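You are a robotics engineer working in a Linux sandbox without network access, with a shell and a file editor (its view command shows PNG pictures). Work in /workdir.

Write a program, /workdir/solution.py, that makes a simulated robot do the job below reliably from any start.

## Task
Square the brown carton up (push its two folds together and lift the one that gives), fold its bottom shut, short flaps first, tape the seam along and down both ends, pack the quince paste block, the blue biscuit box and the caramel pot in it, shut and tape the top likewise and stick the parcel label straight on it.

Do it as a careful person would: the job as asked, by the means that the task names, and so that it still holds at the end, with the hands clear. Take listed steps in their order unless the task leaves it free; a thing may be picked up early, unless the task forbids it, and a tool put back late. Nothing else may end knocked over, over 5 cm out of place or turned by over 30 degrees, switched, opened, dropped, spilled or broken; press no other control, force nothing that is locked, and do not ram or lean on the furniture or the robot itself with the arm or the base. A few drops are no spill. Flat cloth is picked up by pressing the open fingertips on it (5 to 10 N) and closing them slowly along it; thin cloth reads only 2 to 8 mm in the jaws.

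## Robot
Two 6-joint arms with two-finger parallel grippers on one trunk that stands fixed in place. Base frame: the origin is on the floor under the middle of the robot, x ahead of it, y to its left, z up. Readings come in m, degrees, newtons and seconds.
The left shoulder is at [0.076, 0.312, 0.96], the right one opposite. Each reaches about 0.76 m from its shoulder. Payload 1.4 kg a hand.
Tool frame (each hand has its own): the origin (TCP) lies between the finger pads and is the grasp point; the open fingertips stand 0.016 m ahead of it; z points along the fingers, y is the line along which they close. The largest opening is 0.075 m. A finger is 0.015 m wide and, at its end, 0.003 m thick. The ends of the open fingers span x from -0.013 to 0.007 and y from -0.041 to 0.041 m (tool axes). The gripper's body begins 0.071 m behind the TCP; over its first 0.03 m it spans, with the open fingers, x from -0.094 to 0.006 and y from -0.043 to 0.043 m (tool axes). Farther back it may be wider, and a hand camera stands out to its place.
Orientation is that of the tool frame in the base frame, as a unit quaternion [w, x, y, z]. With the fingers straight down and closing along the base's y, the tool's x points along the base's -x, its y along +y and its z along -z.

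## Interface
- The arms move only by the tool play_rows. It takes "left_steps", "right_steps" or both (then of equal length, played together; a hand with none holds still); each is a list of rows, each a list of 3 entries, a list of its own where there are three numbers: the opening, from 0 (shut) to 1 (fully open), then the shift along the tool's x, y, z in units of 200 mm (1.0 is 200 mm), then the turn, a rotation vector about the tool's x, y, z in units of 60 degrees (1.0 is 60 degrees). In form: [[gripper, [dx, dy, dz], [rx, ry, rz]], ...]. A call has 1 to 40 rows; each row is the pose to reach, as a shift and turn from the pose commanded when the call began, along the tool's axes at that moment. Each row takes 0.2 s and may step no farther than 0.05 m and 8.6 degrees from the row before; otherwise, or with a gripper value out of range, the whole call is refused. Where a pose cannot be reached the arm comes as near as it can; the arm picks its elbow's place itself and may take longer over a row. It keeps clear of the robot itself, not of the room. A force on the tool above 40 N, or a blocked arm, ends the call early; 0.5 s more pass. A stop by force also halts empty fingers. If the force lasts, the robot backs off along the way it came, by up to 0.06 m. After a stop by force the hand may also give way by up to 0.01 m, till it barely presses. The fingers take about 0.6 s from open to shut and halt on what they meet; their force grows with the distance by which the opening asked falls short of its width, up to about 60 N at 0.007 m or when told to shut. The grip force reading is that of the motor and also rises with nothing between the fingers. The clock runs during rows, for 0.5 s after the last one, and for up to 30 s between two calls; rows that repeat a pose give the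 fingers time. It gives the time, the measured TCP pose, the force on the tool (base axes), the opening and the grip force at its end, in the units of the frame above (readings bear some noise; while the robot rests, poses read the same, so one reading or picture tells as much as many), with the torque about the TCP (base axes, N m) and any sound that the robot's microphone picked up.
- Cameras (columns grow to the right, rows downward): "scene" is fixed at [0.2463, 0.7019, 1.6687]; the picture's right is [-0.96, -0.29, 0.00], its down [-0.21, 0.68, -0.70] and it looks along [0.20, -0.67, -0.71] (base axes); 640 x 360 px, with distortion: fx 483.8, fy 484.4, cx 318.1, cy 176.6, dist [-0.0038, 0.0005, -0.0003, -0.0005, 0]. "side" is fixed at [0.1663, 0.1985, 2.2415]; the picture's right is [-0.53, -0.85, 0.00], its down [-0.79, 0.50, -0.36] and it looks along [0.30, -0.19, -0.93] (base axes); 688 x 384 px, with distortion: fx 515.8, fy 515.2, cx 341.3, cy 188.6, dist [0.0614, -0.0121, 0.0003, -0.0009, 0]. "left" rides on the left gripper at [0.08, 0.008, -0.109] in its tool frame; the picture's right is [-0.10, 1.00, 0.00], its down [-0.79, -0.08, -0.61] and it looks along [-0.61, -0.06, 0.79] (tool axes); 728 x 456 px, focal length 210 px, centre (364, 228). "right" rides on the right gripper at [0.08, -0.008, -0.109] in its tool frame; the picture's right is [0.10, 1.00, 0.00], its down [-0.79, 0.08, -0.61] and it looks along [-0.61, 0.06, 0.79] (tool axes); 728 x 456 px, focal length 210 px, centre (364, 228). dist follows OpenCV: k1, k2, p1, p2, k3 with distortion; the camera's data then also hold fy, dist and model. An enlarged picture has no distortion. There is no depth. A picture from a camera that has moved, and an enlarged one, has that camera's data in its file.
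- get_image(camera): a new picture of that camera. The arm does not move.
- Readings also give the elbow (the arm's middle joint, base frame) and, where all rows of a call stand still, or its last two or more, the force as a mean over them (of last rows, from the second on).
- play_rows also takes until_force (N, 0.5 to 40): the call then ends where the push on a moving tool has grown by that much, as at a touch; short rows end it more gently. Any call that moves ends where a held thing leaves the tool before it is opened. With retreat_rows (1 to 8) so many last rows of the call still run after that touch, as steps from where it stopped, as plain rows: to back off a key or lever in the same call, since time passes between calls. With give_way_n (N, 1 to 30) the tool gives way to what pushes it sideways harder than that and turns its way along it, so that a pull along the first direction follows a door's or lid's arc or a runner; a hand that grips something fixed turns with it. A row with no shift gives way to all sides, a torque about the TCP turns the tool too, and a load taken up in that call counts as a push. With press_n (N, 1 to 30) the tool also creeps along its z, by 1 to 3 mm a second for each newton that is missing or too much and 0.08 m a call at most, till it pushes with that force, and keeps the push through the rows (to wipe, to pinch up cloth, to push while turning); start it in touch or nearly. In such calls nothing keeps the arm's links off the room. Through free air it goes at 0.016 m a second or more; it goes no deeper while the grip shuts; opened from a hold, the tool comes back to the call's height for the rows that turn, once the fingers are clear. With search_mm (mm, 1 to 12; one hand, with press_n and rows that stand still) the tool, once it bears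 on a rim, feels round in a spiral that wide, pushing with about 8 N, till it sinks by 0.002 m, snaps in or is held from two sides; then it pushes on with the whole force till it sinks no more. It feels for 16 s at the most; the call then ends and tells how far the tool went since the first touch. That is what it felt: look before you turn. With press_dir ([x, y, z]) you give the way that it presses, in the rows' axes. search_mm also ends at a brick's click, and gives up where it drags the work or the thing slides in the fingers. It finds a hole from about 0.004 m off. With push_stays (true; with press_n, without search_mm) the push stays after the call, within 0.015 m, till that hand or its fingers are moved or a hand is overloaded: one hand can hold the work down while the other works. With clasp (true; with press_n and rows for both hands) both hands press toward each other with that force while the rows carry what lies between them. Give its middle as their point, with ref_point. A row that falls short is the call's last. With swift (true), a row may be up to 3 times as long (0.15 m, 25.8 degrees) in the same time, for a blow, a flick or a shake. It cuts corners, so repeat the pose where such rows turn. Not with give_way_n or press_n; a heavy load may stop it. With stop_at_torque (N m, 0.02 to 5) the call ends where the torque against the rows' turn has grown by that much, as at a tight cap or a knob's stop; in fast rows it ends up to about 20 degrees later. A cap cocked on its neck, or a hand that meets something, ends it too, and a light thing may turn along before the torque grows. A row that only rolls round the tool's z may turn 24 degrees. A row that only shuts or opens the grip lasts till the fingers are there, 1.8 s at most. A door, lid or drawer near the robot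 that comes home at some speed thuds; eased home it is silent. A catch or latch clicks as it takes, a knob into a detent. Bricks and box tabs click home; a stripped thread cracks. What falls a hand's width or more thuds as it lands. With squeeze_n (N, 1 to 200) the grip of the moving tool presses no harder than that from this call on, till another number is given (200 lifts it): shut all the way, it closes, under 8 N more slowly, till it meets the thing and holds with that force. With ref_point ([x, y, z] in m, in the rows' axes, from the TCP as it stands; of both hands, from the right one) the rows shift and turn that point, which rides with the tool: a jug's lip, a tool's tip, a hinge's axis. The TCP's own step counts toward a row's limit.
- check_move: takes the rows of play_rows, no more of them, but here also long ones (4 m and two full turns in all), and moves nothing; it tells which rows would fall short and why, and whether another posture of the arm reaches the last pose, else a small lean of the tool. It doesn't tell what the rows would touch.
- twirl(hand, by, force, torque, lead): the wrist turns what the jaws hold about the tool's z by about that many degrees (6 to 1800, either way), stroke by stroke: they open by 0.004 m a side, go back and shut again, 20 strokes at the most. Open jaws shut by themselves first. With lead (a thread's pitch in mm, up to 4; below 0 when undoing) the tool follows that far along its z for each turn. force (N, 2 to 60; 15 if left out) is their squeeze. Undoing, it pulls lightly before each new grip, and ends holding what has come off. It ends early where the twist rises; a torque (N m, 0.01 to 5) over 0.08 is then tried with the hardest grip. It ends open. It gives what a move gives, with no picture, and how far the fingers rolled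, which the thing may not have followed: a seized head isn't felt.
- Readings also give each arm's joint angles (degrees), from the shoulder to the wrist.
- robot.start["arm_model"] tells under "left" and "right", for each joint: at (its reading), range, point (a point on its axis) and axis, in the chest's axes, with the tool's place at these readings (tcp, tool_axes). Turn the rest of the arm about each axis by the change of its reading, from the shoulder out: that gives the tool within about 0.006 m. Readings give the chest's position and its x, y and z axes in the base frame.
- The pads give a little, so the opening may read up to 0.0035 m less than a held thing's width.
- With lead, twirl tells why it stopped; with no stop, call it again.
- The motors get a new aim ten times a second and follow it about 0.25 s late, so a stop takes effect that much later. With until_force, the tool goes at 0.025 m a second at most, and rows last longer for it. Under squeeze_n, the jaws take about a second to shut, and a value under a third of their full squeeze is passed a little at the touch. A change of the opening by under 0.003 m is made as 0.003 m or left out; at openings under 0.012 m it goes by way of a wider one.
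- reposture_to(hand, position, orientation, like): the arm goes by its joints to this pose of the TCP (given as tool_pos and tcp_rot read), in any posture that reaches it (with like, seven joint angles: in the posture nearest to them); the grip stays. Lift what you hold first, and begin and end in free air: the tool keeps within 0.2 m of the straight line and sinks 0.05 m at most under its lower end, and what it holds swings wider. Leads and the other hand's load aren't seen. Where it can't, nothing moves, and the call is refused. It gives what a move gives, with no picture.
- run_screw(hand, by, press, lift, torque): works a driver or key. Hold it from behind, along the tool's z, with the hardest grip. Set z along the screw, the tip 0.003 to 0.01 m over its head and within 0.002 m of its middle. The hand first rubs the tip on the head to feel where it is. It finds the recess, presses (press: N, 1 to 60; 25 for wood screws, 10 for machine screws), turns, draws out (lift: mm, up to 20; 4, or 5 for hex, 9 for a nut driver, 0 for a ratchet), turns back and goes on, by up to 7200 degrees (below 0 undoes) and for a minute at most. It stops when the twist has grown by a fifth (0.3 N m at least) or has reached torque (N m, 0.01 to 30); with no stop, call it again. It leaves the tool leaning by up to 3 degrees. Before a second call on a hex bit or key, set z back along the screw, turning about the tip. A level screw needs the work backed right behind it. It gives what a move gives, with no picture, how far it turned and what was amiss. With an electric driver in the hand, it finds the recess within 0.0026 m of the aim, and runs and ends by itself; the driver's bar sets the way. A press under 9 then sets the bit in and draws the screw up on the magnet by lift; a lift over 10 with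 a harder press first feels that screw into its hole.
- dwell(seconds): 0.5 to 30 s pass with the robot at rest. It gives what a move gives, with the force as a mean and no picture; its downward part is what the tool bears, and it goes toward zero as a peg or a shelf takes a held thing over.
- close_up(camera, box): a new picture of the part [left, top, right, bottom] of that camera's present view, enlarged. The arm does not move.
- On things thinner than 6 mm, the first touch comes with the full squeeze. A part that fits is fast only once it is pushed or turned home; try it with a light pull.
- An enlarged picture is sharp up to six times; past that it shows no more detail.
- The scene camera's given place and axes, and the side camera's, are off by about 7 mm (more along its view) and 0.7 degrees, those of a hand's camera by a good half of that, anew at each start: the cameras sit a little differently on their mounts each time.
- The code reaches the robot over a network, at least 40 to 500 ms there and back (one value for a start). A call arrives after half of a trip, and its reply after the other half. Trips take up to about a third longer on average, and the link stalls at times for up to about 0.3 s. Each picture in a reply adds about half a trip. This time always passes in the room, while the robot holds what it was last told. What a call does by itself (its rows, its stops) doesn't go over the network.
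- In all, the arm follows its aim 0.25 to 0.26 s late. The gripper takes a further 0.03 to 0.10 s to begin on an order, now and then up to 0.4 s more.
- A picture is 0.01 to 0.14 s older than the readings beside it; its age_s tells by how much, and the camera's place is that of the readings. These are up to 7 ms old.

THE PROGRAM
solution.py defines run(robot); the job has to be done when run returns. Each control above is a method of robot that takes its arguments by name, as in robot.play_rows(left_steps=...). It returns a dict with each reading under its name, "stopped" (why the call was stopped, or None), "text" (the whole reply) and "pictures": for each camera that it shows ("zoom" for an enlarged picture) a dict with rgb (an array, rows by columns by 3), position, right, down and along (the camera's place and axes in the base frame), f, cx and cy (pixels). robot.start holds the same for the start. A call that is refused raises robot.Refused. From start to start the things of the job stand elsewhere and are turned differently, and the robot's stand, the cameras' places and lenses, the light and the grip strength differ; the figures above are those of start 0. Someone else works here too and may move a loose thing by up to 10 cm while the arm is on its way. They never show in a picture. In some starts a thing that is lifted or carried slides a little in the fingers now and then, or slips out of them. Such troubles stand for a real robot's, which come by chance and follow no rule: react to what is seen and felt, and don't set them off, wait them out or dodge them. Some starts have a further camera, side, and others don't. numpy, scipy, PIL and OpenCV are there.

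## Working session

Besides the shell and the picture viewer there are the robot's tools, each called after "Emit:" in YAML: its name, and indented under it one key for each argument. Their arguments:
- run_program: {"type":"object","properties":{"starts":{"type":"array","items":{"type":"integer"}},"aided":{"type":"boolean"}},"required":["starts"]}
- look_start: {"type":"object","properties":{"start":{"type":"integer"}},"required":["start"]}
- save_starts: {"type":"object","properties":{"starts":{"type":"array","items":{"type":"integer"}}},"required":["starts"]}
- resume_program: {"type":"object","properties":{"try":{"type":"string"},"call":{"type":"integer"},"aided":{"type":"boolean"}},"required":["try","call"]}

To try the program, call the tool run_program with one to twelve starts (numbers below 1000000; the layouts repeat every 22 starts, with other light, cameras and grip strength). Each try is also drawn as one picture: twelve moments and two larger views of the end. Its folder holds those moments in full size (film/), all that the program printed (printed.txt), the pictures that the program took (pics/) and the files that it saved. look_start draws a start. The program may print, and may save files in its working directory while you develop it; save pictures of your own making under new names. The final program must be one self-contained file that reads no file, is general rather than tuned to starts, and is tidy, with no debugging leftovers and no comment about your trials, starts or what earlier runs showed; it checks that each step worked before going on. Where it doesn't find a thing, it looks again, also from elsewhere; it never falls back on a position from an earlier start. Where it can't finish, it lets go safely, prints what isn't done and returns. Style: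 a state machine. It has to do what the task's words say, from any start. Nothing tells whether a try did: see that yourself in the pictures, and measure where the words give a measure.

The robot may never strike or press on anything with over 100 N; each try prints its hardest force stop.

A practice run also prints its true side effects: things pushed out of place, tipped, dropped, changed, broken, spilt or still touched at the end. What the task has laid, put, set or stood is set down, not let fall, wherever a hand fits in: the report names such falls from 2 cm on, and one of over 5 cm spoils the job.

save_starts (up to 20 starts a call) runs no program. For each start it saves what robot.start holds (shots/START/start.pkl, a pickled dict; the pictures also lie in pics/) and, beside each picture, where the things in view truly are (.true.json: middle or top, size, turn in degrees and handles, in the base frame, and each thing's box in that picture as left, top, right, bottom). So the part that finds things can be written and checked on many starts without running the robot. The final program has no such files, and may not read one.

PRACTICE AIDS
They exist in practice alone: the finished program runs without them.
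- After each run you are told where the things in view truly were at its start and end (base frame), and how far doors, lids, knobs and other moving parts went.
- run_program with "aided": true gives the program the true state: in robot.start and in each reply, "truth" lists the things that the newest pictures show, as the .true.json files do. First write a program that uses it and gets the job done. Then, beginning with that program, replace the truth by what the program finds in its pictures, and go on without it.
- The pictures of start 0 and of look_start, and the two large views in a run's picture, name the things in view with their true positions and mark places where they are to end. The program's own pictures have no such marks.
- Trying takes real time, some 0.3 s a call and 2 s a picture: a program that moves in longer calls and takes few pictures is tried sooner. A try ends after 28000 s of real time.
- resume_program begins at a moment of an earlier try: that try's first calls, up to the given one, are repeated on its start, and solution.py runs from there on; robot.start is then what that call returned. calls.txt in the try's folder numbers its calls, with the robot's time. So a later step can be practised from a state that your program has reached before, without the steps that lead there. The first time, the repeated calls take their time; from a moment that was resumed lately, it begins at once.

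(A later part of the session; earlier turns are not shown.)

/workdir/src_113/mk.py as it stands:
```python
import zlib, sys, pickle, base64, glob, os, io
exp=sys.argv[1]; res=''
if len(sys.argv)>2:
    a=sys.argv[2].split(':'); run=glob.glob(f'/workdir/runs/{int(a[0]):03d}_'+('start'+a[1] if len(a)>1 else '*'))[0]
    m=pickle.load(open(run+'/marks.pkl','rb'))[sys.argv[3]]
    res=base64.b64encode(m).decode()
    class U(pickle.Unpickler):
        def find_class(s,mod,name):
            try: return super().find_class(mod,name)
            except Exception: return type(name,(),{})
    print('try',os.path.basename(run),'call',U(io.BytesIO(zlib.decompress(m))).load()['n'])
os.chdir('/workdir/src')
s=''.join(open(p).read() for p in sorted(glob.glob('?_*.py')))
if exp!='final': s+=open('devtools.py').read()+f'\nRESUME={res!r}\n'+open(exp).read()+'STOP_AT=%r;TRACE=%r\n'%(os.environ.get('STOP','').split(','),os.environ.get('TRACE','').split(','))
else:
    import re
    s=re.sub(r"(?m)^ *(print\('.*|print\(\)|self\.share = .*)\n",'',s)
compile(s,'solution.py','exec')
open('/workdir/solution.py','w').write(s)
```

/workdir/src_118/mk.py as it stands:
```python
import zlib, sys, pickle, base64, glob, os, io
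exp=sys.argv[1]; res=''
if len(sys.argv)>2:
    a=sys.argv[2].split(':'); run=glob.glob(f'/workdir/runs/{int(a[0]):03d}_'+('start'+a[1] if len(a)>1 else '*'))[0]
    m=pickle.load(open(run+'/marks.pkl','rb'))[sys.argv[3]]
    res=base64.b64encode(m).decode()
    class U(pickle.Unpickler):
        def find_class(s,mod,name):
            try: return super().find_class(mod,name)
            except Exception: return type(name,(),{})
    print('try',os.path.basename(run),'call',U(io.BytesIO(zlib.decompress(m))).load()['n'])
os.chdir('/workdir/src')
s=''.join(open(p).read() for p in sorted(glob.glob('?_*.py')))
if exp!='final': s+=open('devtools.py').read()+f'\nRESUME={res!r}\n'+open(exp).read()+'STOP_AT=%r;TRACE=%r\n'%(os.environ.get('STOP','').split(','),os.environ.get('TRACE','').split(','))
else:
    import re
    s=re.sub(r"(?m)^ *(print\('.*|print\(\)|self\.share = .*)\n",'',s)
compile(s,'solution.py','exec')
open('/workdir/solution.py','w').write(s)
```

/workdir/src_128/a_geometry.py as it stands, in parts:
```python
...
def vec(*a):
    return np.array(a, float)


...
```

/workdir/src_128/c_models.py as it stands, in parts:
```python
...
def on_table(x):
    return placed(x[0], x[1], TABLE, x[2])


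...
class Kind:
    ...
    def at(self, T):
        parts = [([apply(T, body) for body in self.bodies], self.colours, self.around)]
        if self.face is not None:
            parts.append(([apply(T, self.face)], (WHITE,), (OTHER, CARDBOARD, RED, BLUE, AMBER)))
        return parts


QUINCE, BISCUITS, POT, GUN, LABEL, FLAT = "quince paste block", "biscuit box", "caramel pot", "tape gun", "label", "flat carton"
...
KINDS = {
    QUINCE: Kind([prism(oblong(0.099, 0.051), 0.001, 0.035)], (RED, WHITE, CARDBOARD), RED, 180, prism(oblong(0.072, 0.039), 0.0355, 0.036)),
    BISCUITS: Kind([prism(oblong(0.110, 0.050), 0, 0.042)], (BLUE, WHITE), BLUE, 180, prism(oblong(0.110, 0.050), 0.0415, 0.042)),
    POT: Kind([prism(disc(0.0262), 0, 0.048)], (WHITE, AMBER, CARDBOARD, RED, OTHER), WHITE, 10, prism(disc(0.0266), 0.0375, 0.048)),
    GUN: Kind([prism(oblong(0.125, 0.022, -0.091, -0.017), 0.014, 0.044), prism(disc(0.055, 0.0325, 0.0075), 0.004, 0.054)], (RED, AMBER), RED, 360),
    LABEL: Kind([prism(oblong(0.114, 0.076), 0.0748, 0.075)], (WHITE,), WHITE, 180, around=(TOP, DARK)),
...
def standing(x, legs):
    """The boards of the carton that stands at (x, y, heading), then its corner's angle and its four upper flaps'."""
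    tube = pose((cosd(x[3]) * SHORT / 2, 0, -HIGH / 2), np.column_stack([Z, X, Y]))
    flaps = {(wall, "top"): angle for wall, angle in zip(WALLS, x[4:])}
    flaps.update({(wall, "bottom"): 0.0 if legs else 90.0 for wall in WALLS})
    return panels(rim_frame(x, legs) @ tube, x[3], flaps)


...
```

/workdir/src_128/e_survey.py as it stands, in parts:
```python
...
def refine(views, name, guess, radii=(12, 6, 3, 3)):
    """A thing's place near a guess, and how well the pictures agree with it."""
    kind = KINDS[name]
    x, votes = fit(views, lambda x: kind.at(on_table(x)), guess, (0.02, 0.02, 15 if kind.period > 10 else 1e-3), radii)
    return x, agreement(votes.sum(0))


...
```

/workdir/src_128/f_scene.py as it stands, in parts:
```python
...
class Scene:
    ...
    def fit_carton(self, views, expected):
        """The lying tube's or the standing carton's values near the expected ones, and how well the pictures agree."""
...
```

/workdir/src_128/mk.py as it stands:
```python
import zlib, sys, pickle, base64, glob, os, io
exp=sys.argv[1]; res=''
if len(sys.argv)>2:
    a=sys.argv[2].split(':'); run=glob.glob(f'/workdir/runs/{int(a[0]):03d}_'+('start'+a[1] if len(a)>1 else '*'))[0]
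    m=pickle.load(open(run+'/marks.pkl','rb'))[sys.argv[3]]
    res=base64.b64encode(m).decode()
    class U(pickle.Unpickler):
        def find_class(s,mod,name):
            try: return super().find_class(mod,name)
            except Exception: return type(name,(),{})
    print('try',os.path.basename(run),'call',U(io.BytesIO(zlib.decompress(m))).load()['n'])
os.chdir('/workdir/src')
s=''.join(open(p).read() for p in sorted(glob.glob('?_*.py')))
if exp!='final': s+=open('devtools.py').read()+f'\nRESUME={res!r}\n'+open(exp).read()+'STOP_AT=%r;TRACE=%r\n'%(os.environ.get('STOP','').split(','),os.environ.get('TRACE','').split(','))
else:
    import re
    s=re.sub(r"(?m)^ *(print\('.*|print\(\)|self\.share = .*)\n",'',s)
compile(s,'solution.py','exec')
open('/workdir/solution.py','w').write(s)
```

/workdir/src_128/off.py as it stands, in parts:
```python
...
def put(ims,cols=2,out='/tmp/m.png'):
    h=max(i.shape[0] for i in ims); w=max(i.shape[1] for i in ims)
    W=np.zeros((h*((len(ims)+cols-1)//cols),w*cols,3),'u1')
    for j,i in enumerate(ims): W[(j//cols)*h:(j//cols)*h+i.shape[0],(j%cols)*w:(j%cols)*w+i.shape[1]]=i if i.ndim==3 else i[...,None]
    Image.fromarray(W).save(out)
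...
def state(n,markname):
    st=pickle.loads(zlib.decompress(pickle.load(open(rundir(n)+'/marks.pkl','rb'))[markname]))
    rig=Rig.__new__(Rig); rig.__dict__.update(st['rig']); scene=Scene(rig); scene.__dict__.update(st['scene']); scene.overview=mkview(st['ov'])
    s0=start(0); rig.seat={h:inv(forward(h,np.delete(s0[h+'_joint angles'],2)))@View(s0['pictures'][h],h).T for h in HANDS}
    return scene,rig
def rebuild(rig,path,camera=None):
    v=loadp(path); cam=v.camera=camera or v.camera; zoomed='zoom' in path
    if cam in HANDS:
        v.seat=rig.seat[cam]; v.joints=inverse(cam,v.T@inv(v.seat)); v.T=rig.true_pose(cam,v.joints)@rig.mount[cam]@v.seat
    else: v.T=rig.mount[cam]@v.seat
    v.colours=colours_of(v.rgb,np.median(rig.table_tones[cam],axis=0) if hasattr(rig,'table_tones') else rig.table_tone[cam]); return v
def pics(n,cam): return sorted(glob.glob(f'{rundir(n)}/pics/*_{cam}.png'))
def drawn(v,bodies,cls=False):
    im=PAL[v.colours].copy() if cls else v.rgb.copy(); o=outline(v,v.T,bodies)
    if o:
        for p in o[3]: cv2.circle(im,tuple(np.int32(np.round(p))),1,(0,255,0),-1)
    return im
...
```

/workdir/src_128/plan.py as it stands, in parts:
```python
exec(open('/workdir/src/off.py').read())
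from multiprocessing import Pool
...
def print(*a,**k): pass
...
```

View /workdir/runs/128_start134/film.png

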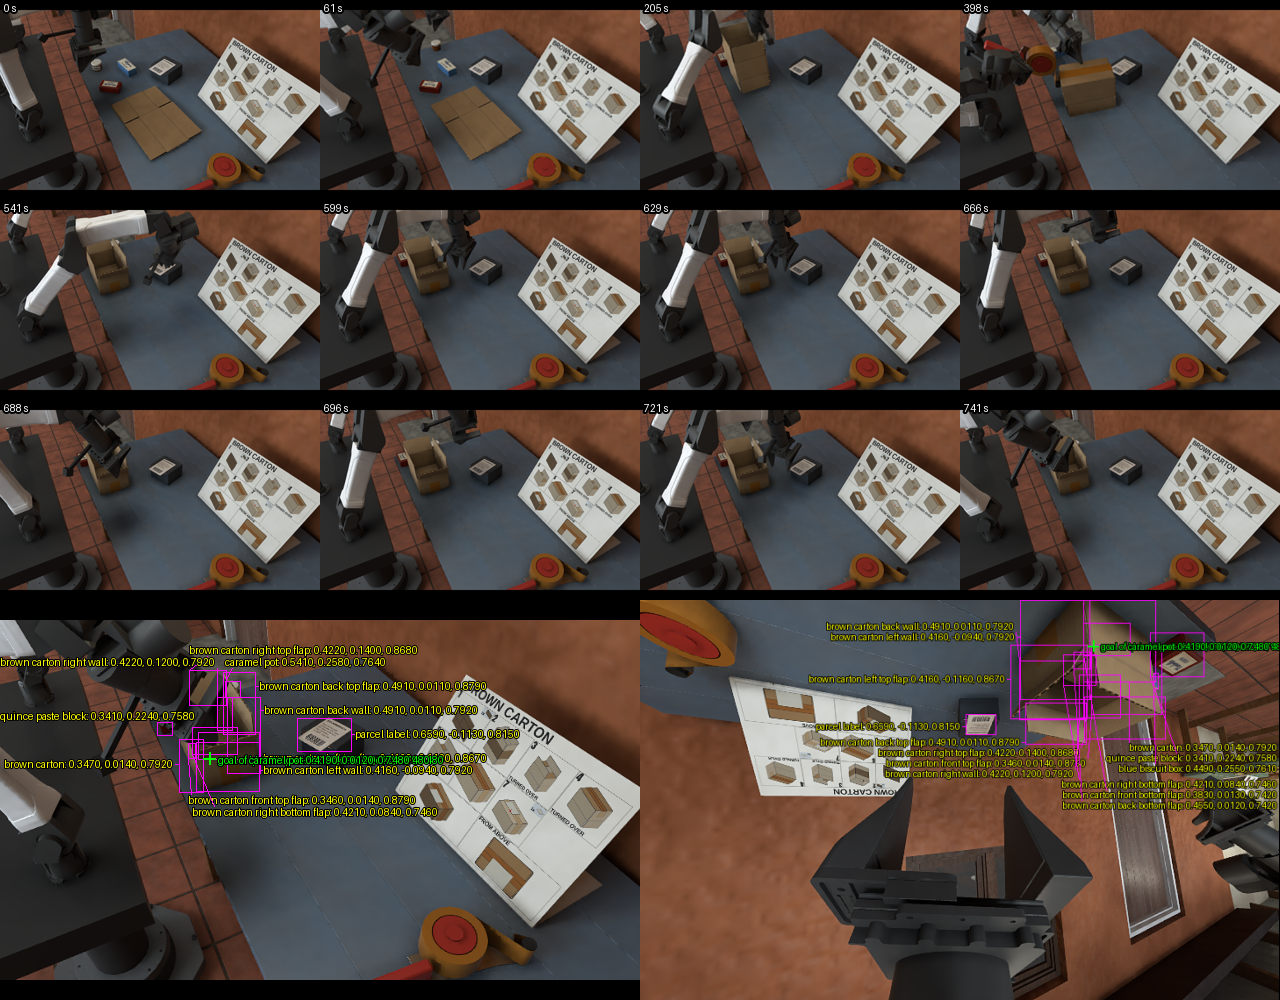

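```bash
cd /workdir/src; python3 mk.py x8.py; cat d_vision.py
```

```text
# ================================================================ seeing


def tones(rgb):
    """How warm, how red and how light each pixel is."""
    log = np.log(cv2.GaussianBlur(rgb.astype(np.float32), (0, 0), 0.7) + 6)
    return np.dstack([log[..., 0] - log[..., 2], log[..., 0] - log[..., 1], log.mean(2)])


def table_tone(rgb):
    """The table is the coldest large thing in most pictures."""
    tone = tones(rgb)[::3, ::3].reshape(-1, 3)
    lit = tone[tone[:, 2] >= min(3.6, np.median(tone[:, 2]))]
    return np.median(lit[lit[:, 0] < np.percentile(lit[:, 0], 4) + 0.12], axis=0)


def colours_of(rgb, table):
    """Names the colour of each pixel, judged against the table's tone."""
    warm, red, light = np.moveaxis(tones(rgb) - table, 2, 0)
    bare = np.float32((np.abs(warm) < 0.1) & (light > -1.1))[::4, ::4]
    shade = cv2.GaussianBlur(bare * np.float32(light[::4, ::4]), (0, 0), 8) / (cv2.GaussianBlur(bare, (0, 0), 8) + 0.02)
    shade = np.minimum(cv2.resize(shade, light.shape[::-1]), 0)
    colours = np.select(
        [red > 0.5 + 0.28 * warm, (warm > 1.12) & (red < 0.5 * warm), (warm > 0.56) & (red < 0.51 * warm), warm > 0.56,
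         warm < -0.2, (warm > 0.12) & (light > 0.08 + 1.2 * shade), warm < 0.12 - 0.17 * np.clip(light, -0.7, 0)],
        [RED, AMBER, CARDBOARD, OTHER, BLUE, WHITE, TOP], DARK).astype(np.uint8)
    colours[light < -1.25] = DARK
    return colours


def colour_at(view, uv):
    uv = np.asarray(uv, np.float32)
    return cv2.remap(view.colours, uv[..., 0], uv[..., 1], cv2.INTER_NEAREST, borderValue=UNSEEN)


def among(found, colours):
    table = np.zeros(UNSEEN + 1, bool)
    table[list(colours)] = True
    return table[found]


def outline(view, T, bodies, spacing=5.0):
    """Points on the bodies' common outline as (corner, corner, share between them), their pixels and outward normals."""
    corners = np.concatenate(bodies)
    local = apply(inv(T), corners)
    if local[:, 2].min() < 0.015:
        return None
    uv = local[:, :2] / local[:, 2:] * view.f + view.c
    height, width = view.colours.shape
    cover, edges, first = np.zeros((height, width), np.uint8), [], 0
    for body in bodies:
        hull = first + cv2.convexHull(uv[first:first + len(body)].astype(np.float32), returnPoints=False).ravel()
        cv2.fillConvexPoly(cover, np.int32(np.clip(uv[hull], -2e4, 2e4) * 8), 1, shift=3)
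        edges.append(np.column_stack([hull, np.roll(hull, -1)]))
        first += len(body)
    edges = np.concatenate(edges)
    run = uv[edges[:, 1]] - uv[edges[:, 0]]
    length = np.linalg.norm(run, axis=1) + 1e-9
    count = np.minimum(np.round(length / spacing), 80).astype(int)
    which = np.repeat(np.arange(len(edges)), count)
    share = (np.arange(len(which)) - np.repeat(np.cumsum(count) - count, count) + 0.5) / count[which]
    a, b = edges[which].T
    points = local[a] + share[:, None] * (local[b] - local[a])
    at, normal = points[:, :2] / points[:, 2:] * view.f + view.c, (run[:, ::-1] * (1, -1) / length[:, None])[which]
    beside = np.int32(np.round(at + 2.5 * normal))
    free = (beside > 3).all(1) & (beside < (width - 4, height - 4)).all(1)
    free[free] = cover[beside[free, 1], beside[free, 0]] == 0
    return (a[free], b[free], share[free], at[free], normal[free]) if free.any() else None


def edge_near(view, at, normal, radius, inner, outer):
    """How far along each normal the colour changes from inner to outer (nan if it doesn't), and where it speaks against an edge."""
    reach = np.arange(-radius - 3, radius + 4)
    line = (at[:, None] + reach[:, None] * normal[:, None]).astype(np.float32)
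    found = colour_at(view, line)
    inside, outside = among(found, inner), among(found, outer)
    tone = cv2.remap(view.rgb, line[..., 0], line[..., 1], cv2.INTER_LINEAR).astype(np.float32)
    change = np.linalg.norm(tone[:, 2:] - tone[:, :-2], axis=2)
    gate = (inside[:, :-6] | inside[:, 1:-5]) & (outside[:, 6:] | outside[:, 5:-1])
    best = np.argmax(gate * change[:, 2:-2] / (1 + np.abs(reach[3:-3]) / radius), axis=1)
    rows = np.arange(len(at))
    before, peak, after = (change[rows, best + k] for k in (1, 2, 3))
    shift = best - radius + np.clip((after - before) / np.maximum(2 * (2 * peak - before - after), 1e-3), -1, 1)
    middle = radius + 3
    against = (found[:, middle - 3] == TOP) & (found[:, middle + 3] == TOP) | inside[:, middle - 3] & inside[:, middle + 3]
    return np.where(gate[rows, best], shift, np.nan), against


def fit(views, model, start, spread, radii=(12, 6, 3, 3), places=None, likely=None):
    """The parameters that lay the model's outlines on the pictures' edges.

    model(x) lists things as (bodies, own colours, colours around); places(x), if given, the cameras' poses.
    Also returns, for each thing, how many outline points agree with the pictures and how many speak against them."""
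    x, spread = np.array(start, float), np.asarray(spread, float)
    places = places or (lambda x: [view.T for view in views])
    f, c = np.array([view.f for view in views]), np.array([view.c for view in views])
    for radius in radii:
        marks, first, things, cameras = [], 0, model(x), places(x)
        votes = np.zeros((len(things), 2))
        for k, (bodies, inner, outer) in enumerate(things):
            for i, view in enumerate(views):
                points = outline(view, cameras[i], bodies)
                if points:
                    a, b, share, at, normal = points
                    shift, against = edge_near(view, at, normal, radius, inner, outer)
                    agree = np.abs(shift) < 2
                    votes[k] += agree.sum(), (against & ~agree).sum()
                    marks.append(np.column_stack([a + first, b + first, np.full(len(a), i), share, at + shift[:, None] * normal, normal]))
            first += sum(map(len, bodies))
        marks = np.concatenate(marks or [np.zeros((0, 8))])
        marks = marks[~np.isnan(marks[:, 4])]
        if len(marks) < 8:
            break
        a, b, i = marks[:, :3].astype(int).T

        def misfit(x):
            corners, T = np.concatenate([body for thing in model(x) for body in thing[0]]), np.array(places(x))[i]
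            local = np.einsum("nji,nj->ni", T[:, :3, :3], corners[a] + marks[:, 3:4] * (corners[b] - corners[a]) - T[:, :3, 3])
            return ((local[:, :2] / local[:, 2:] * f[i] + c[i] - marks[:, 4:6]) * marks[:, 6:]).sum(1)

        off = misfit(x)
        slope = np.column_stack([(misfit(x + 0.01 * spread * e) - off) / 0.01 for e in np.eye(len(x))])
        step, hold = np.zeros(len(x)), 2.0 * radius
        for scale in np.geomspace(radius, radius / 5, 8):
            weight = 1 / (1 + ((off + slope @ step) / scale) ** 2)
            step = np.linalg.solve(slope.T * weight @ slope + hold * np.eye(len(x)), -slope.T @ (weight * off) - hold * (x - (start if likely is None else likely)) / spread)
        x = x + step * spread
    return x, votes


def contrast(view, bodies):
    """How plainly the picture shows an edge, whatever its colours, along each body's own outline."""
    steps = [np.zeros(10)]
    for points in filter(None, (outline(view, view.T, [body], 3.0) for body in bodies)):
        sides = np.float32([points[3] + s * points[4] for s in (-1.5, 1.5)])
        inner, outer = np.log(cv2.remap(view.rgb, sides[..., 0], sides[..., 1], cv2.INTER_LINEAR) + 12.0)
        steps.append(np.minimum(np.linalg.norm(inner - outer, axis=1), 0.6))
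    return float(np.concatenate(steps).mean() / 0.6)


def best_shift(view, bodies, T, shifts, doubt=1.0):
    """The shift in the frame T with which the bodies show most plainly, and that contrast, less a doubt that grows with the shift."""
    score, shift = max((contrast(view, [apply(T, body + shift) for body in bodies]) - doubt * norm(shift), shift) for shift in itertools.product(*shifts))
    return vec(*shift), score


# ---- top views

CELL = 0.004
GRID = np.dstack(np.meshgrid(np.arange(0.2, 1.0, CELL), np.arange(-0.9, 0.62, CELL), indexing="ij"))


def top_view(views, z):
    """For each colour, the share of the views that show it at each cell of a level; hands in the way don't count."""
    points = np.dstack([GRID, np.full(GRID.shape[:2], z)])
    counts = np.zeros((UNSEEN + 1,) + GRID.shape[:2], np.float32)
    for view in views:
        found = colour_at(view, view.project(points))
        counts += found == np.arange(UNSEEN + 1)[:, None, None]
    return counts / (counts[:UNSEEN].sum(0) - 0.7 * counts[DARK] + 0.3)


def stamp(kind, yaw, grown=0):
    half = int(np.abs(np.concatenate(kind.bodies)[:, :2]).max() * 1.3 / CELL) + 8
    mask = np.zeros((2 * half + 1, 2 * half + 1), np.uint8)
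    for body in kind.bodies:
        cv2.fillConvexPoly(mask, cv2.convexHull(np.int32(((body @ rot(Z, yaw).T)[:, 1::-1] / CELL + half) * 8)), 1, shift=3)
    return cv2.dilate(mask, np.ones((2 * grown + 1,) * 2, np.uint8)).astype(np.float32)


def candidates(views, kind, count=3):
    """The likeliest places of a thing on the table, as (x, y, yaw)."""
    high = np.concatenate(kind.bodies)[:, 2].max()
    low, top = top_view(views, TABLE + max(0.008, high - 0.036)), top_view(views, TABLE + high - 0.003)
    own = top[list(kind.colours)].sum(0)
    inside = own + low[kind.telling] + top[WHITE] * (WHITE in kind.colours)
    scores, yaws = [], np.arange(0, kind.period, 10.0) - kind.period // 20 * 10
    for yaw in yaws:
        core = stamp(kind, yaw)
        ring = stamp(kind, yaw, 5) - stamp(kind, yaw, 2)
        scores.append(cv2.filter2D(inside, -1, core / core.sum()) - 1.5 * cv2.filter2D(own, -1, ring / ring.sum()))
    turn, score, found = np.argmax(scores, axis=0), np.max(scores, axis=0), []
    for _ in range(count):
        cell = np.unravel_index(np.argmax(score), score.shape)
        found.append(vec(*GRID[cell], yaws[turn[cell]]))
        score[np.linalg.norm(GRID - GRID[cell], axis=2) < 0.04] = -9
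    return found
```

View /tmp/ends128.png

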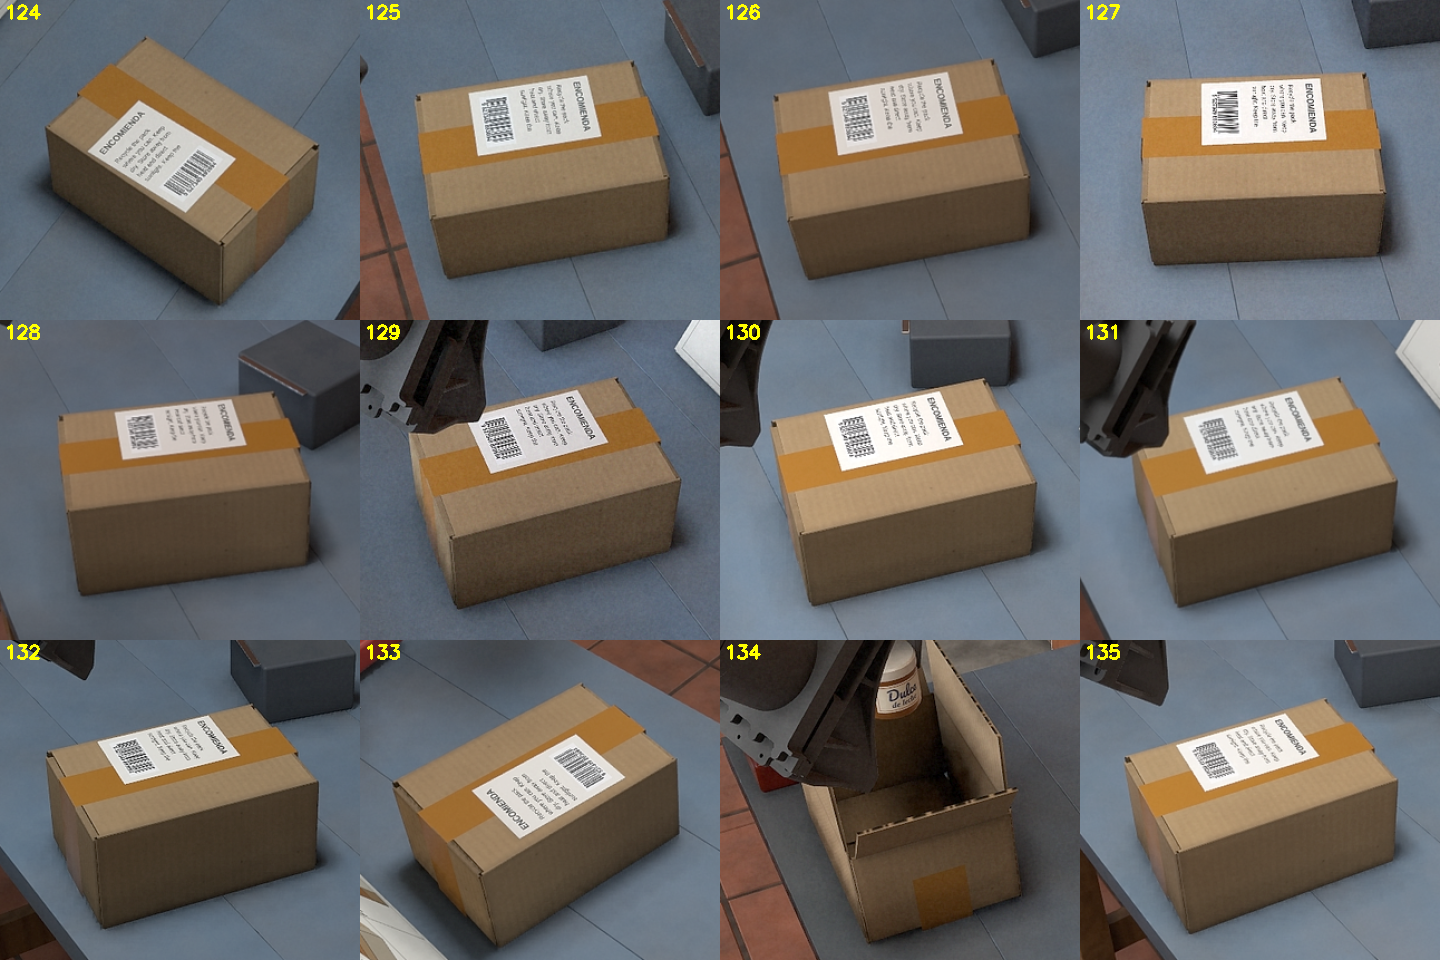

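Emit:
run_program:
  starts: [134,128]
  aided: true

```text
start 134: the program ran to its end; ended at 448 s after 287 calls; force stops 1, the hardest at 40 N; side effects: gal carton front bottom is still touched; gal gun is still touched; picture: runs/129_start134/film.png
truly, at the start (base frame, m): brown carton middle [0.492, -0.266, 0.742], turned -84.0 degrees; quince paste block middle [0.4, -0.07, 0.758], turned 143.0 degrees; brown carton inside top [0.448, -0.271, 0.813], turned -84.0 degrees; blue biscuit box middle [0.526, 0.034, 0.761], turned -80.0 degrees; caramel pot middle [0.39, 0.123, 0.764], turned -27.0 degrees; parcel label middle [0.659, -0.113, 0.815], turned -70.0 degrees; brown carton left bottom flap middle [0.407, -0.24, 0.748], turned to 0.0 degrees (shut 90.0, open 0.0); brown carton front bottom flap middle [0.407, -0.275, 0.742], turned to 0.0 degrees (shut 90.0, open 0.0); brown carton left wall middle [0.488, -0.231, 0.748], turned to 2.0 degrees (shut 90.0, open 0.0); brown carton back bottom flap middle [0.422, -0.415, 0.751], turned to 0.0 degrees (shut 90.0, open 0.0); brown carton left top flap middle [0.57, -0.222, 0.748], turned to 0.0 degrees (shut 90.0, open 0.0); brown carton right bottom flap middle [0.43, -0.449, 0.744], turned to -0.0 degrees (shut 90.0, open 0.0); brown carton back wall middle [0.508, -0.405, 0.751], turned to 178.0 degrees (shut 90.0, open 0.0); brown carton front top flap middle [0.578, -0.256, 0.742], turned to 0.0 degrees (shut 90.0, open 0.0); brown carton right wall middle [0.512, -0.44, 0.744], turned to 2.0 degrees (shut 90.0, open 0.0)
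truly, at the end (base frame, m): brown carton middle [0.461, -0.117, 0.861], turned 170.0 degrees; quince paste block middle [0.342, 0.224, 0.758], turned -91.0 degrees; brown carton inside top [0.448, -0.187, 0.906], turned 170.0 degrees; blue biscuit box middle [0.453, 0.257, 0.761], turned 0.0 degrees; caramel pot middle [0.55, 0.259, 0.764], turned 101.0 degrees; parcel label middle [0.659, -0.113, 0.815], turned -70.0 degrees; brown carton front bottom flap middle [0.454, -0.152, 0.912], turned to 90.3 degrees (shut 90.0, open 0.0); red tape gun middle [0.281, -0.154, 1.061], turned -8.0 degrees; brown carton right bottom flap middle [0.378, -0.175, 0.908], turned to 90.0 degrees (shut 90.0, open 0.0); brown carton left bottom flap middle [0.518, -0.2, 0.908], turned to 90.0 degrees (shut 90.0, open 0.0); brown carton back bottom flap middle [0.441, -0.223, 0.912], turned to 90.3 degrees (shut 90.0, open 0.0); brown carton right wall middle [0.343, -0.168, 0.861], turned to 89.8 degrees (shut 90.0, open 0.0); brown carton left wall middle [0.553, -0.206, 0.861], turned to 89.8 degrees (shut 90.0, open 0.0); brown carton back wall middle [0.435, -0.258, 0.861], turned to 90.2 degrees (shut 90.0, open 0.0); brown carton front top flap middle [0.46, -0.118, 0.775], turned to 2.5 degrees (shut 90.0, open 0.0); brown carton right top flap middle [0.343, -0.168, 0.779], turned to 0.0 degrees (shut 90.0, open 0.0)
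truly, parts that move: brown carton left bottom flap turns from 90 (shut) to 0 (open) degrees: 0 at the start, 0 to 117.7 on the way, 90 at the end; brown carton front bottom flap turns from 90 (shut) to 0 (open) degrees: 0 at the start, -1.5 to 90.4 on the way, 90.3 at the end; brown carton left wall turns from 90 (shut) to 0 (open) degrees: 2 at the start, 2 to 135 on the way, 89.8 at the end; brown carton back bottom flap turns from 90 (shut) to 0 (open) degrees: 0 at the start, -11.8 to 90.4 on the way, 90.3 at the end; brown carton left top flap turns from 90 (shut) to 0 (open) degrees: 0 at the start, 0 to 3.2 on the way, 1.1 at the end; brown carton right bottom flap turns from 90 (shut) to 0 (open) degrees: -0 at the start, -0 to 117.7 on the way, 90 at the end; brown carton back wall turns from 90 (shut) to 0 (open) degrees: 178 at the start, 45 to 178 on the way, 90.2 at the end; brown carton front top flap turns from 90 (shut) to 0 (open) degrees: 0 at the start, -0.5 to 5.4 on the way, 2.5 at the end
!84[stopped in row 2 (left hand): the force on the tool passed i] CRASH 12 1

start 128: the program ran to its end; ended at 481 s after 277 calls; force stops 0; side effects: gal carton front bottom is still touched; gal gun is still touched; picture: runs/129_start128/film.png
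truly, at the start (base frame, m): brown carton middle [0.5, -0.276, 0.742], turned -76.0 degrees; quince paste block middle [0.38, -0.03, 0.758], turned 18.0 degrees; brown carton inside top [0.457, -0.287, 0.813], turned -76.0 degrees; blue biscuit box middle [0.501, -0.059, 0.761], turned -91.0 degrees; caramel pot middle [0.558, 0.065, 0.764], turned -84.0 degrees; parcel label middle [0.665, -0.085, 0.815], turned -72.0 degrees; brown carton left bottom flap middle [0.411, -0.263, 0.748], turned to 0.0 degrees (shut 90.0, open 0.0); brown carton front bottom flap middle [0.416, -0.298, 0.742], turned to 0.0 degrees (shut 90.0, open 0.0); brown carton left wall middle [0.491, -0.242, 0.748], turned to 2.0 degrees (shut 90.0, open 0.0); brown carton back bottom flap middle [0.451, -0.433, 0.751], turned to 0.0 degrees (shut 90.0, open 0.0); brown carton left top flap middle [0.571, -0.222, 0.748], turned to 0.0 degrees (shut 90.0, open 0.0); brown carton front top flap middle [0.583, -0.255, 0.742], turned to 0.0 degrees (shut 90.0, open 0.0); brown carton right bottom flap middle [0.463, -0.466, 0.744], turned to -0.0 degrees (shut 90.0, open 0.0); brown carton back wall middle [0.534, -0.412, 0.751], turned to 178.0 degrees (shut 90.0, open 0.0); brown carton right wall middle [0.543, -0.446, 0.744], turned to 2.0 degrees (shut 90.0, open 0.0); brown carton back top flap middle [0.618, -0.39, 0.751], turned to 0.0 degrees (shut 90.0, open 0.0)
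truly, at the end (base frame, m): brown carton middle [0.45, -0.114, 0.861], turned 170.0 degrees; quince paste block middle [0.544, 0.304, 0.758], turned -2.0 degrees; brown carton inside top [0.437, -0.185, 0.906], turned 170.0 degrees; blue biscuit box middle [0.42, 0.304, 0.761], turned 0.0 degrees; caramel pot middle [0.674, 0.301, 0.764], turned 5.0 degrees; parcel label middle [0.665, -0.085, 0.815], turned -72.0 degrees; brown carton front bottom flap middle [0.443, -0.15, 0.912], turned to 90.3 degrees (shut 90.0, open 0.0); red tape gun middle [0.269, -0.152, 1.063], turned -10.0 degrees; brown carton left bottom flap middle [0.507, -0.197, 0.908], turned to 90.0 degrees (shut 90.0, open 0.0); brown carton right bottom flap middle [0.366, -0.173, 0.908], turned to 90.0 degrees (shut 90.0, open 0.0); brown carton back bottom flap middle [0.43, -0.221, 0.912], turned to 90.3 degrees (shut 90.0, open 0.0); brown carton left wall middle [0.542, -0.204, 0.861], turned to 89.3 degrees (shut 90.0, open 0.0); brown carton right wall middle [0.331, -0.167, 0.861], turned to 89.3 degrees (shut 90.0, open 0.0); brown carton back wall middle [0.424, -0.256, 0.861], turned to 90.7 degrees (shut 90.0, open 0.0); brown carton front top flap middle [0.449, -0.116, 0.775], turned to 1.7 degrees (shut 90.0, open 0.0); brown carton left top flap middle [0.541, -0.203, 0.779], turned to 1.3 degrees (shut 90.0, open 0.0)
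truly, parts that move: brown carton left bottom flap turns from 90 (shut) to 0 (open) degrees: 0 at the start, -0.1 to 117.3 on the way, 90 at the end; brown carton front bottom flap turns from 90 (shut) to 0 (open) degrees: 0 at the start, 0 to 90.4 on the way, 90.3 at the end; brown carton left wall turns from 90 (shut) to 0 (open) degrees: 2 at the start, 2 to 135 on the way, 89.3 at the end; brown carton back bottom flap turns from 90 (shut) to 0 (open) degrees: 0 at the start, -12.6 to 90.3 on the way, 90.3 at the end; brown carton left top flap turns from 90 (shut) to 0 (open) degrees: 0 at the start, 0 to 3.2 on the way, 1.3 at the end; brown carton front top flap turns from 90 (shut) to 0 (open) degrees: 0 at the start, -0.8 to 4.7 on the way, 1.7 at the end; brown carton right bottom flap turns from 90 (shut) to 0 (open) degrees: -0 at the start, -0 to 117.8 on the way, 90 at the end; brown carton back wall turns from 90 (shut) to 0 (open) degrees: 178 at the start, 45 to 178 on the way, 90.7 at the end
CRASH 11 1
```

```bash
cd /workdir/src; tail -12 /workdir/runs/129_start134/log.txt | cut -c1-200; grep -n "follow" devtools.py; head -30 /workdir/runs/129_start134/log.txt | cut -c1-250
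```

```text
  File "solution.py", line 2616, in tape
    tape_seam(self.scene)
    ~~~~~~~~~^^^^^^^^^^^^
  File "solution.py", line 2888, in dropping
    return _tape(scene)
  File "solution.py", line 1975, in tape_seam
    lay_tape(scene, gun, holding)
    ~~~~~~~~^^^^^^^^^^^^^^^^^^^^^
  File "solution.py", line 1952, in lay_tape
    nearer = np.clip(gun.follow(Y)[0], -0.007, 0)
                     ~~~~~~~~~~~~~^^^
TypeError: 'NoneType' object is not subscriptable
163:_follow = Gun.follow
165:    try: _follow(self, *a)
169:Gun.follow = _fl
   B(530,36,-80)e(4,2,0) Q(405,-69,-37)e(5,1,-0) C(393,124,-0)e(3,1,-0)
MARK clear37 t36
   carry c (550,260,180) 0.02
   grip c (1,0,-15) 0.62 T(2,-2,-21)tilt1
   carry b (450,260,180) 0.02
   grip b (-5,1,6) 0.79 T(-2,4,9)tilt1
   carry q (340,230,-90) 0.02
   grip q (-1,1,-15) 0.82 T(3,-1,-16)tilt0
   [84 play_rows] stopped in row 2 (left hand): the force on the tool passed its limit at 40 N (the readings are from after the stop)

   at trouble L p(342,222,782) e(0,0,-0) 0.0d F(-0,0,2) o51.9 | R p(327,-334,1094) e(-0,0,0) 0.0d F(0,-0,-0) o0.0
 T: sq2.0  p(492,-266,814) x(0.99,0.11,0.00) y(-0.11,0.99,-0.00)
clear: stopped in row 2 (left hand): the force on the tool passed its limit at 40 N (the readings are from after the stop); the commanded pose is now the measured one
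   grip q (-1,-1,-15) 0.63 T(-0,6,-14)tilt1
MARK recover101 t132
   C(550,263,180)e(0,4,-0) B(451,260,179)e(2,4,0) Q(407,-72,143)e(5,2,-0)
   tube (506,-333,7,2) e (6,2,0,-0) tilt0 a0.97
MARK clear123 t139
   carry q (340,230,-90) 0.02
   grip q (-0,1,6) 0.75 T(6,-1,5)tilt0
   C(550,263,180)e(0,4,-0) B(451,260,179)e(-2,3,-1) Q(344,226,-90)e(2,2,1)
   tube (506,-333,7,2) e (6,2,0,-0) tilt0 a0.98
MARK drag146 t174
   confirm (-5,-0,1) 0.78
   tube (473,-130,3,1) e (6,1,0,-1) tilt0 a0.98
MARK square156 t194
   confirm (-3,-1,0) 0.74
   flat 356.0
   gave 3.9
   lifted 44
```

```bash
cd /workdir/src; sed -i 's/    try: _follow(self, \*a)/    try: return _follow(self, *a)/' devtools.py; grep MARK /workdir/runs/129_start134/log.txt | tail -2;  grep MARK /workdir/runs/129_start128/log.txt | tail -2; cat off.py | head -70; cat e_survey.py | sed -n 1,50p
```

```text
MARK second_flap212 t320
MARK tape236 t368
MARK second_flap198 t343
MARK tape222 t393
import os,pickle,json,glob,sys
for p in sorted(glob.glob('/workdir/src/?_*.py'))+['/workdir/src/devtools.py']: exec(compile(open(p).read(),p,'exec'))
def start(i): return pickle.load(open(f'/workdir/shots/{i}/start.pkl','rb'))
def true0(i):
    th={}
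    for f in glob.glob(f'/workdir/shots/{i%22}/pics/*.true.json')+glob.glob(f'/workdir/shots/{i%22+22}/pics/*.true.json'):
        for t in json.load(open(f))['things']: th.setdefault(t['name'],t)
    return th
def rundir(n):
    a=str(n).split(':'); return glob.glob(f'/workdir/runs/{int(a[0]):03d}_'+('start'+a[1] if len(a)>1 else '*'))[0]
def loadv(n,name):
    b=rundir(n)+'/'+name
    v=View.__new__(View); v.camera='scene'; v.__dict__.update(pickle.load(open(b+'.pkl','rb'))); v.rgb=np.array(Image.open(b+'.png').convert('RGB')); return v
def loadp(path):
    d=json.load(open(path.replace('.png','.json'))); d['rgb']=np.array(Image.open(path).convert('RGB')); return View(d,path.split('_')[-1][:-4])
def ortho(v,origin,ex,ey,xr,yr,res,grid=0.02):
    """image columns along ex, rows along -ey"""
    xs=np.arange(xr[0],xr[1],res); ys=np.arange(yr[1],yr[0],-res)
    P=np.asarray(origin)+xs[None,:,None]*ex+ys[:,None,None]*ey
    uv=v.project(P).astype('f4'); im=cv2.remap(v.rgb,uv[...,0],uv[...,1],cv2.INTER_LINEAR)
    im=np.clip((im/255.)**0.7*255*1.15,0,255).astype('u1')
    if grid:
        for g in np.arange(math.ceil(xr[0]/grid),xr[1]/grid):
            c=int(round((g*grid-xr[0])/res))
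            if c<im.shape[1]: im[::5,c]=(255,255,0); cv2.putText(im,'%d'%round(g*grid*1000),(c+1,10),0,0.35,(255,255,255),1)
        for g in np.arange(math.ceil(yr[0]/grid),yr[1]/grid):
            r=int(round((yr[1]-g*grid)/res))
            if r<im.shape[0]: im[r,::5]=(255,255,0); cv2.putText(im,'%d'%round(g*grid*1000),(1,r-1),0,0.35,(255,255,255),1)
    return im
def put(ims,cols=2,out='/tmp/m.png'):
    h=max(i.shape[0] for i in ims); w=max(i.shape[1] for i in ims)
    W=np.zeros((h*((len(ims)+cols-1)//cols),w*cols,3),'u1')
    for j,i in enumerate(ims): W[(j//cols)*h:(j//cols)*h+i.shape[0],(j%cols)*w:(j%cols)*w+i.shape[1]]=i if i.ndim==3 else i[...,None]
    Image.fromarray(W).save(out)
def mkview(d):
    v=View.__new__(View); v.__dict__.update(d); return v
def survey(n):
    V,th=pickle.load(open(rundir(n)+'/survey.pkl','rb')); return [mkview(d) for d in V],th
def line(im,v,P,col,closed=True):
    P=np.asarray(P)
    if (apply(inv(v.T),P)[:,2]>0.03).all(): cv2.polylines(im,[np.int32(np.clip(v.project(P),-3000,3000)*16)],closed,col,1,cv2.LINE_AA,4)
def draw_truth(v,th):
    im=v.rgb.copy()
    for n,t in th.items():
        if 'carton' in n or 'size' not in t or 'gun' in n or 'feeder' in n: continue
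        s=vec(*t['size'])/2; R=rot(Z,t['yaw']); c=np.array(t['centre'])
        line(im,v,[c+R@(s*(a,b,1)) for a,b in ((1,1),(1,-1),(-1,-1),(-1,1))],(0,255,0))
    C,sq,fl=true_carton(th)
    for w,e in FLAPS:
        if w in ('back','left') or sq>20:
            h,a,d,n,wd=flap_frame(w,e,fl.get((w,e),0),sq); line(im,v,apply(C,[h+a*wd/2,h+a*wd/2+d*FLAP,h-a*wd/2+d*FLAP,h-a*wd/2]),(255,255,0))
    return im
def state(n,markname):
    st=pickle.loads(zlib.decompress(pickle.load(open(rundir(n)+'/marks.pkl','rb'))[markname]))
    rig=Rig.__new__(Rig); rig.__dict__.update(st['rig']); scene=Scene(rig); scene.__dict__.update(st['scene']); scene.overview=mkview(st['ov'])
    s0=start(0); rig.seat={h:inv(forward(h,np.delete(s0[h+'_joint angles'],2)))@View(s0['pictures'][h],h).T for h in HANDS}
    return scene,rig
def rebuild(rig,path,camera=None):
    v=loadp(path); cam=v.camera=camera or v.camera; zoomed='zoom' in path
    if cam in HANDS:
        v.seat=rig.seat[cam]; v.joints=inverse(cam,v.T@inv(v.seat)); v.T=rig.true_pose(cam,v.joints)@rig.mount[cam]@v.seat
    else: v.T=rig.mount[cam]@v.seat
    v.colours=colours_of(v.rgb,np.median(rig.table_tones[cam],axis=0) if hasattr(rig,'table_tones') else rig.table_tone[cam]); return v
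def pics(n,cam): return sorted(glob.glob(f'{rundir(n)}/pics/*_{cam}.png'))
def drawn(v,bodies,cls=False):
    im=PAL[v.colours].copy() if cls else v.rgb.copy(); o=outline(v,v.T,bodies)
    if o:
        for p in o[3]: cv2.circle(im,tuple(np.int32(np.round(p))),1,(0,255,0),-1)
    return im
def shot_index(run):

def agreement(votes):
    return votes[0] / (votes[0] + votes[1] + 12.0)


def refine(views, name, guess, radii=(12, 6, 3, 3)):
    """A thing's place near a guess, and how well the pictures agree with it."""
    kind = KINDS[name]
    x, votes = fit(views, lambda x: kind.at(on_table(x)), guess, (0.02, 0.02, 15 if kind.period > 10 else 1e-3), radii)
    return x, agreement(votes.sum(0))


def find(views, name, taken, known=None):
    """A thing's place as (x, y, yaw), or None, and how well the pictures agree; a known place is tried first."""
    if known is not None:
        place, share = refine(views, name, known)
        if share > 0.55:
            return place, share
    tries = [refine(views, name, guess) for guess in candidates(views, KINDS[name], 4)]
    tries = [(place, share) for place, share in tries if share > 0.6 and all(norm(place[:2] - other[:2]) > 0.035 for other in taken)]
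    return max(tries, key=lambda found: found[1], default=(None, 0))


# ================================================================ calibration
# The joints stand some degrees off their readings. Things of known size, seen from several
# postures, fit all pictures only with the right offsets, which gives these and the cameras' true places.

POSTURES = np.array([(-3, -12, 104, 57, 81, -15), (29, -7, 110, 59, 90, -56), (40, -12, 134, 26, 128, 45), (14, 38, 63, 64, 89, -20),
                     (9, 27, 62, 55, 72, 35), (-13, 40, 48, 70, 55, -35), (-30, -2, 110, 60, 52, 20), (-3, -8, 89, 51, 68, -75),
                     (7, -28, 102, 61, 80, -5), (25, 5, 80, 62, 105, 70)], float)


class Calibration:
    """Fits the joints' offsets, the arms' feet and the cameras' mounts to a set of views."""

    def __init__(self, views):
        self.views = views
        self.cameras = sorted({view.camera for view in views})
        self.sagged = [None if view.joints is None else view.joints + sag(view.camera, view.joints) for view in views]
        self.seat = {view.camera: view.seat for view in views}
        self.spread = np.concatenate([vec(0.7, 0.5, 0.6, 3, 2.5, 2.5)] * 2 + [vec(15, 8, 6, 15, 8, 6)] +
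                                     [vec(2, 2, 3.5, 0.25, 0.25, 0.25) * (1 if c in HANDS else 1.7) for c in self.cameras])
        self.x = np.zeros(len(self.spread))

    def unpack(self, x):
        x = x[:len(self.spread)].reshape(-1, 6)
        mount = {c: self.seat[c] @ pose(d[:3] / 1000, spin(d[3:])) @ inv(self.seat[c]) for c, d in zip(self.cameras, x[3:])}
        return dict(zip(HANDS, x[:2])), dict(zip(HANDS, x[2].reshape(2, 3) / 1000)), mount

    def places(self, x):
```

```bash
cd /workdir/src; python3 mk.py x8.py 129:134 tape236; ls /workdir/runs/128_start134/pics | grep png | awk -F_ '$1>355 && $1<450' | tr '\n' ' '; sed -n 350,420p /workdir/runs/128_start134/calls.txt | cut -c1-60 | tr '\n' ';' | cut -c1-3000
```

```text
try 129_start134 call 236
359_left.png 362_scene.png 363_right.png 364_left.png 365_side.png 367_scene.png 368_right.png 369_left.png 370_side.png 372_scene.png 373_right.png 374_left.png 375_side.png 377_scene.png 378_right.png 379_left.png 380_side.png 382_scene.png 383_right.png 384_left.png 385_side.png 387_scene.png 388_right.png 389_left.png 390_side.png 393_scene.png 394_right.png 395_left.png 396_side.png 399_scene.png 400_right.png 401_left.png 402_side.png 405_zoom.png 406_left.png 407_right.png 409_left.png 412_left.png 416_zoom.png 417_left.png 426_left.png 434_left.png 437_scene.png 438_right.png 439_left.png 440_side.png 442_scene.png 443_right.png 444_left.png 445_side.png 447_scene.png 448_right.png 449_left.png 350 547.4 s get_image;351 547.5 s get_image;352 547.6 s get_image;353 547.7 s get_image;354 548.7 s play_rows;355 549.5 s play_rows;356 549.6 s get_image;357 549.8 s get_image;358 549.9 s get_image;359 550.0 s get_image;360 551.0 s play_rows;361 551.8 s play_rows;362 551.8 s close_up;363 551.9 s get_image;364 552.0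 s get_image;365 554.4 s play_rows;366 554.4 s get_image;367 555.7 s play_rows;368 556.4 s play_rows;369 556.5 s get_image;370 558.1 s play_rows;371 560.7 s play_rows;372 565.5 s play_rows;373 565.5 s close_up;374 565.6 s get_image;375 567.3 s dwell;376 568.0 s reposture_to;377 569.2 s play_rows;378 571.6 s play_rows;379 572.6 s play_rows;380 573.4 s reposture_to;381 574.5 s play_rows;382 577.7 s play_rows;383 577.8 s get_image;384 581.5 s play_rows;385 582.2 s play_rows;386 583.0 s play_rows;387 584.0 s play_rows;388 585.1 s play_rows;389 586.7 s play_rows;390 586.8 s get_image;391 588.8 s play_rows;392 589.6 s play_rows;393 589.7 s get_image;394 589.8 s get_image;395 589.9 s get_image;396 590.0 s get_image;397 592.8 s play_rows;398 592.8 s get_image;399 592.9 s get_image;400 593.1 s get_image;401 593.2 s get_image;402 596.0 s play_rows;403 596.1 s get_image;404 596.2 s get_image;405 596.3 s get_image;406 596.4 s get_image;407 598.6 s play_rows;408 598.6 s get_image;409 598.8 s get_image;410 598.9 s get_image;411 599.0 s get_image;412 601.2 s play_rows;413 601.3 s get_image;414 601.4 s get_image;415 601.5 s get_image;416 601.6 s get_image;417 604.2 s play_rows;418 604.2 s get_image;419 604.3 s get_image;420 604.4 s get_image;
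```

```bash
cd /workdir/src; cat > /tmp/t6.py <<'EOF'
exec(open('/workdir/src/off.py').read())
scene,rig=state('129:134','tape236'); D='/workdir/runs/128_start134/pics/'
print([os.path.basename(p) for p in pics('128:134','zoom')][-6:])
def V(n):
    p=glob.glob(D+'%03d_*.png'%n)[0]; return rebuild(rig,p,'scene' if 'zoom' in p else None)
scene.legs=False
box=vec(.419,.012,-92,90,0,-36,0,-36)
vs=[V(n) for n in (405,406,407)]; x,s=scene.fit_carton(vs,box); print(x,s)
v2=[V(n) for n in (416,417)]; x2,s=scene.fit_carton(v2,x); print(x2,s)
for v in v2: print(scene.fit_carton([v],x))
ims=[drawn(v,standing(x2,False),c) for v in v2 for c in (0,1)]
views=[]
for n in range(437,466):
    if glob.glob(D+'%03d_*.png'%n):
        v=V(n); views.append(v); print(n,v.camera,refine([v],POT,vec(.543,.262,0)),refine(views,POT,vec(.543,.262,0))[1])
ims+=[drawn(views[i],KINDS[POT].at(on_table((.543,.262,0)))[0][0],c) for i in (2,) for c in (0,1)]
put(ims)
EOF
python3 /tmp/t6.py
```

```text
['317_zoom.png', '321_zoom.png', '329_zoom.png', '341_zoom.png', '405_zoom.png', '416_zoom.png']
[  0.4229   0.0128 -91.0998  89.2116   0.9655 -38.766    0.9072 -33.9639] 0.9577464788732394
[  0.4347   0.012  -97.5994  83.3029   0.9733 -39.3009   1.9516 -35.0407] 0.7560975609756098
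(array([  0.4347,   0.012 , -97.5994,  83.3029,   0.9733, -39.3009,   1.9516, -35.0407]), np.float64(0.7560975609756098))
(array([  0.4229,   0.0128, -91.0998,  89.2116,   0.9655, -38.766 ,   0.9072, -33.9639]), np.float64(0.0))
437 scene (array([ 0.5422,  0.2595, -0.    ]), np.float64(0.14285714285714285)) 0.14285714285714285
438 right (array([0.543, 0.262, 0.   ]), np.float64(0.03333333333333333)) 0.11320754716981132
439 left (array([0.5408, 0.2622, 0.    ]), np.float64(0.5581395348837209)) 0.35714285714285715
440 side (array([ 0.5435,  0.2595, -0.    ]), np.float64(0.5)) 0.43478260869565216
442 scene (array([0.543, 0.262, 0.   ]), np.float64(0.125)) 0.39552238805970147
443 right (array([0.543, 0.262, 0.   ]), np.float64(0.0)) 0.39552238805970147
444 left (array([0.5415, 0.2612, 0.    ]), np.float64(0.5365853658536586)) 0.47305389221556887
445 side (array([ 0.5434,  0.2594, -0.    ]), np.float64(0.5)) 0.4824120603015075
447 scene (array([0.543, 0.262, 0.   ]), np.float64(0.0)) 0.4824120603015075
448 right (array([0.543, 0.262, 0.   ]), np.float64(0.09090909090909091)) 0.4611872146118721
449 left (array([0.5414, 0.2602, 0.    ]), np.float64(0.5581395348837209)) 0.503968253968254
450 side (array([ 0.5436,  0.2597, -0.    ]), np.float64(0.5116279069767442)) 0.5174825174825175
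452 scene (array([ 0.541 ,  0.2595, -0.    ]), np.float64(0.11764705882352941)) 0.4902597402597403
453 right (array([0.5422, 0.2588, 0.    ]), np.float64(0.13333333333333333)) 0.46176470588235297
454 left (array([0.5424, 0.26  , 0.    ]), np.float64(0.6818181818181818)) 0.5
455 side (array([ 0.5425,  0.26  , -0.    ]), np.float64(0.36666666666666664)) 0.5051020408163265
457 scene (array([0.543, 0.262, 0.   ]), np.float64(0.11428571428571428)) 0.4867469879518072
458 right (array([ 0.5408,  0.2581, -0.    ]), np.float64(0.28205128205128205)) 0.48423423423423423
459 left (array([0.5431, 0.261 , 0.    ]), np.float64(0.6976744186046512)) 0.5152173913043478
460 side (array([0.5436, 0.2595, 0.    ]), np.float64(0.5121951219512195)) 0.5264227642276422
462 scene (array([ 0.5419,  0.2596, -0.    ]), np.float64(0.14285714285714285)) 0.5145631067961165
463 right (array([0.543, 0.262, 0.   ]), np.float64(0.0)) 0.5145631067961165
464 left (array([0.542 , 0.2585, 0.    ]), np.float64(0.5769230769230769)) 0.5326278659611993
465 side (array([ 0.5435,  0.2596, -0.    ]), np.float64(0.5)) 0.542713567839196
```

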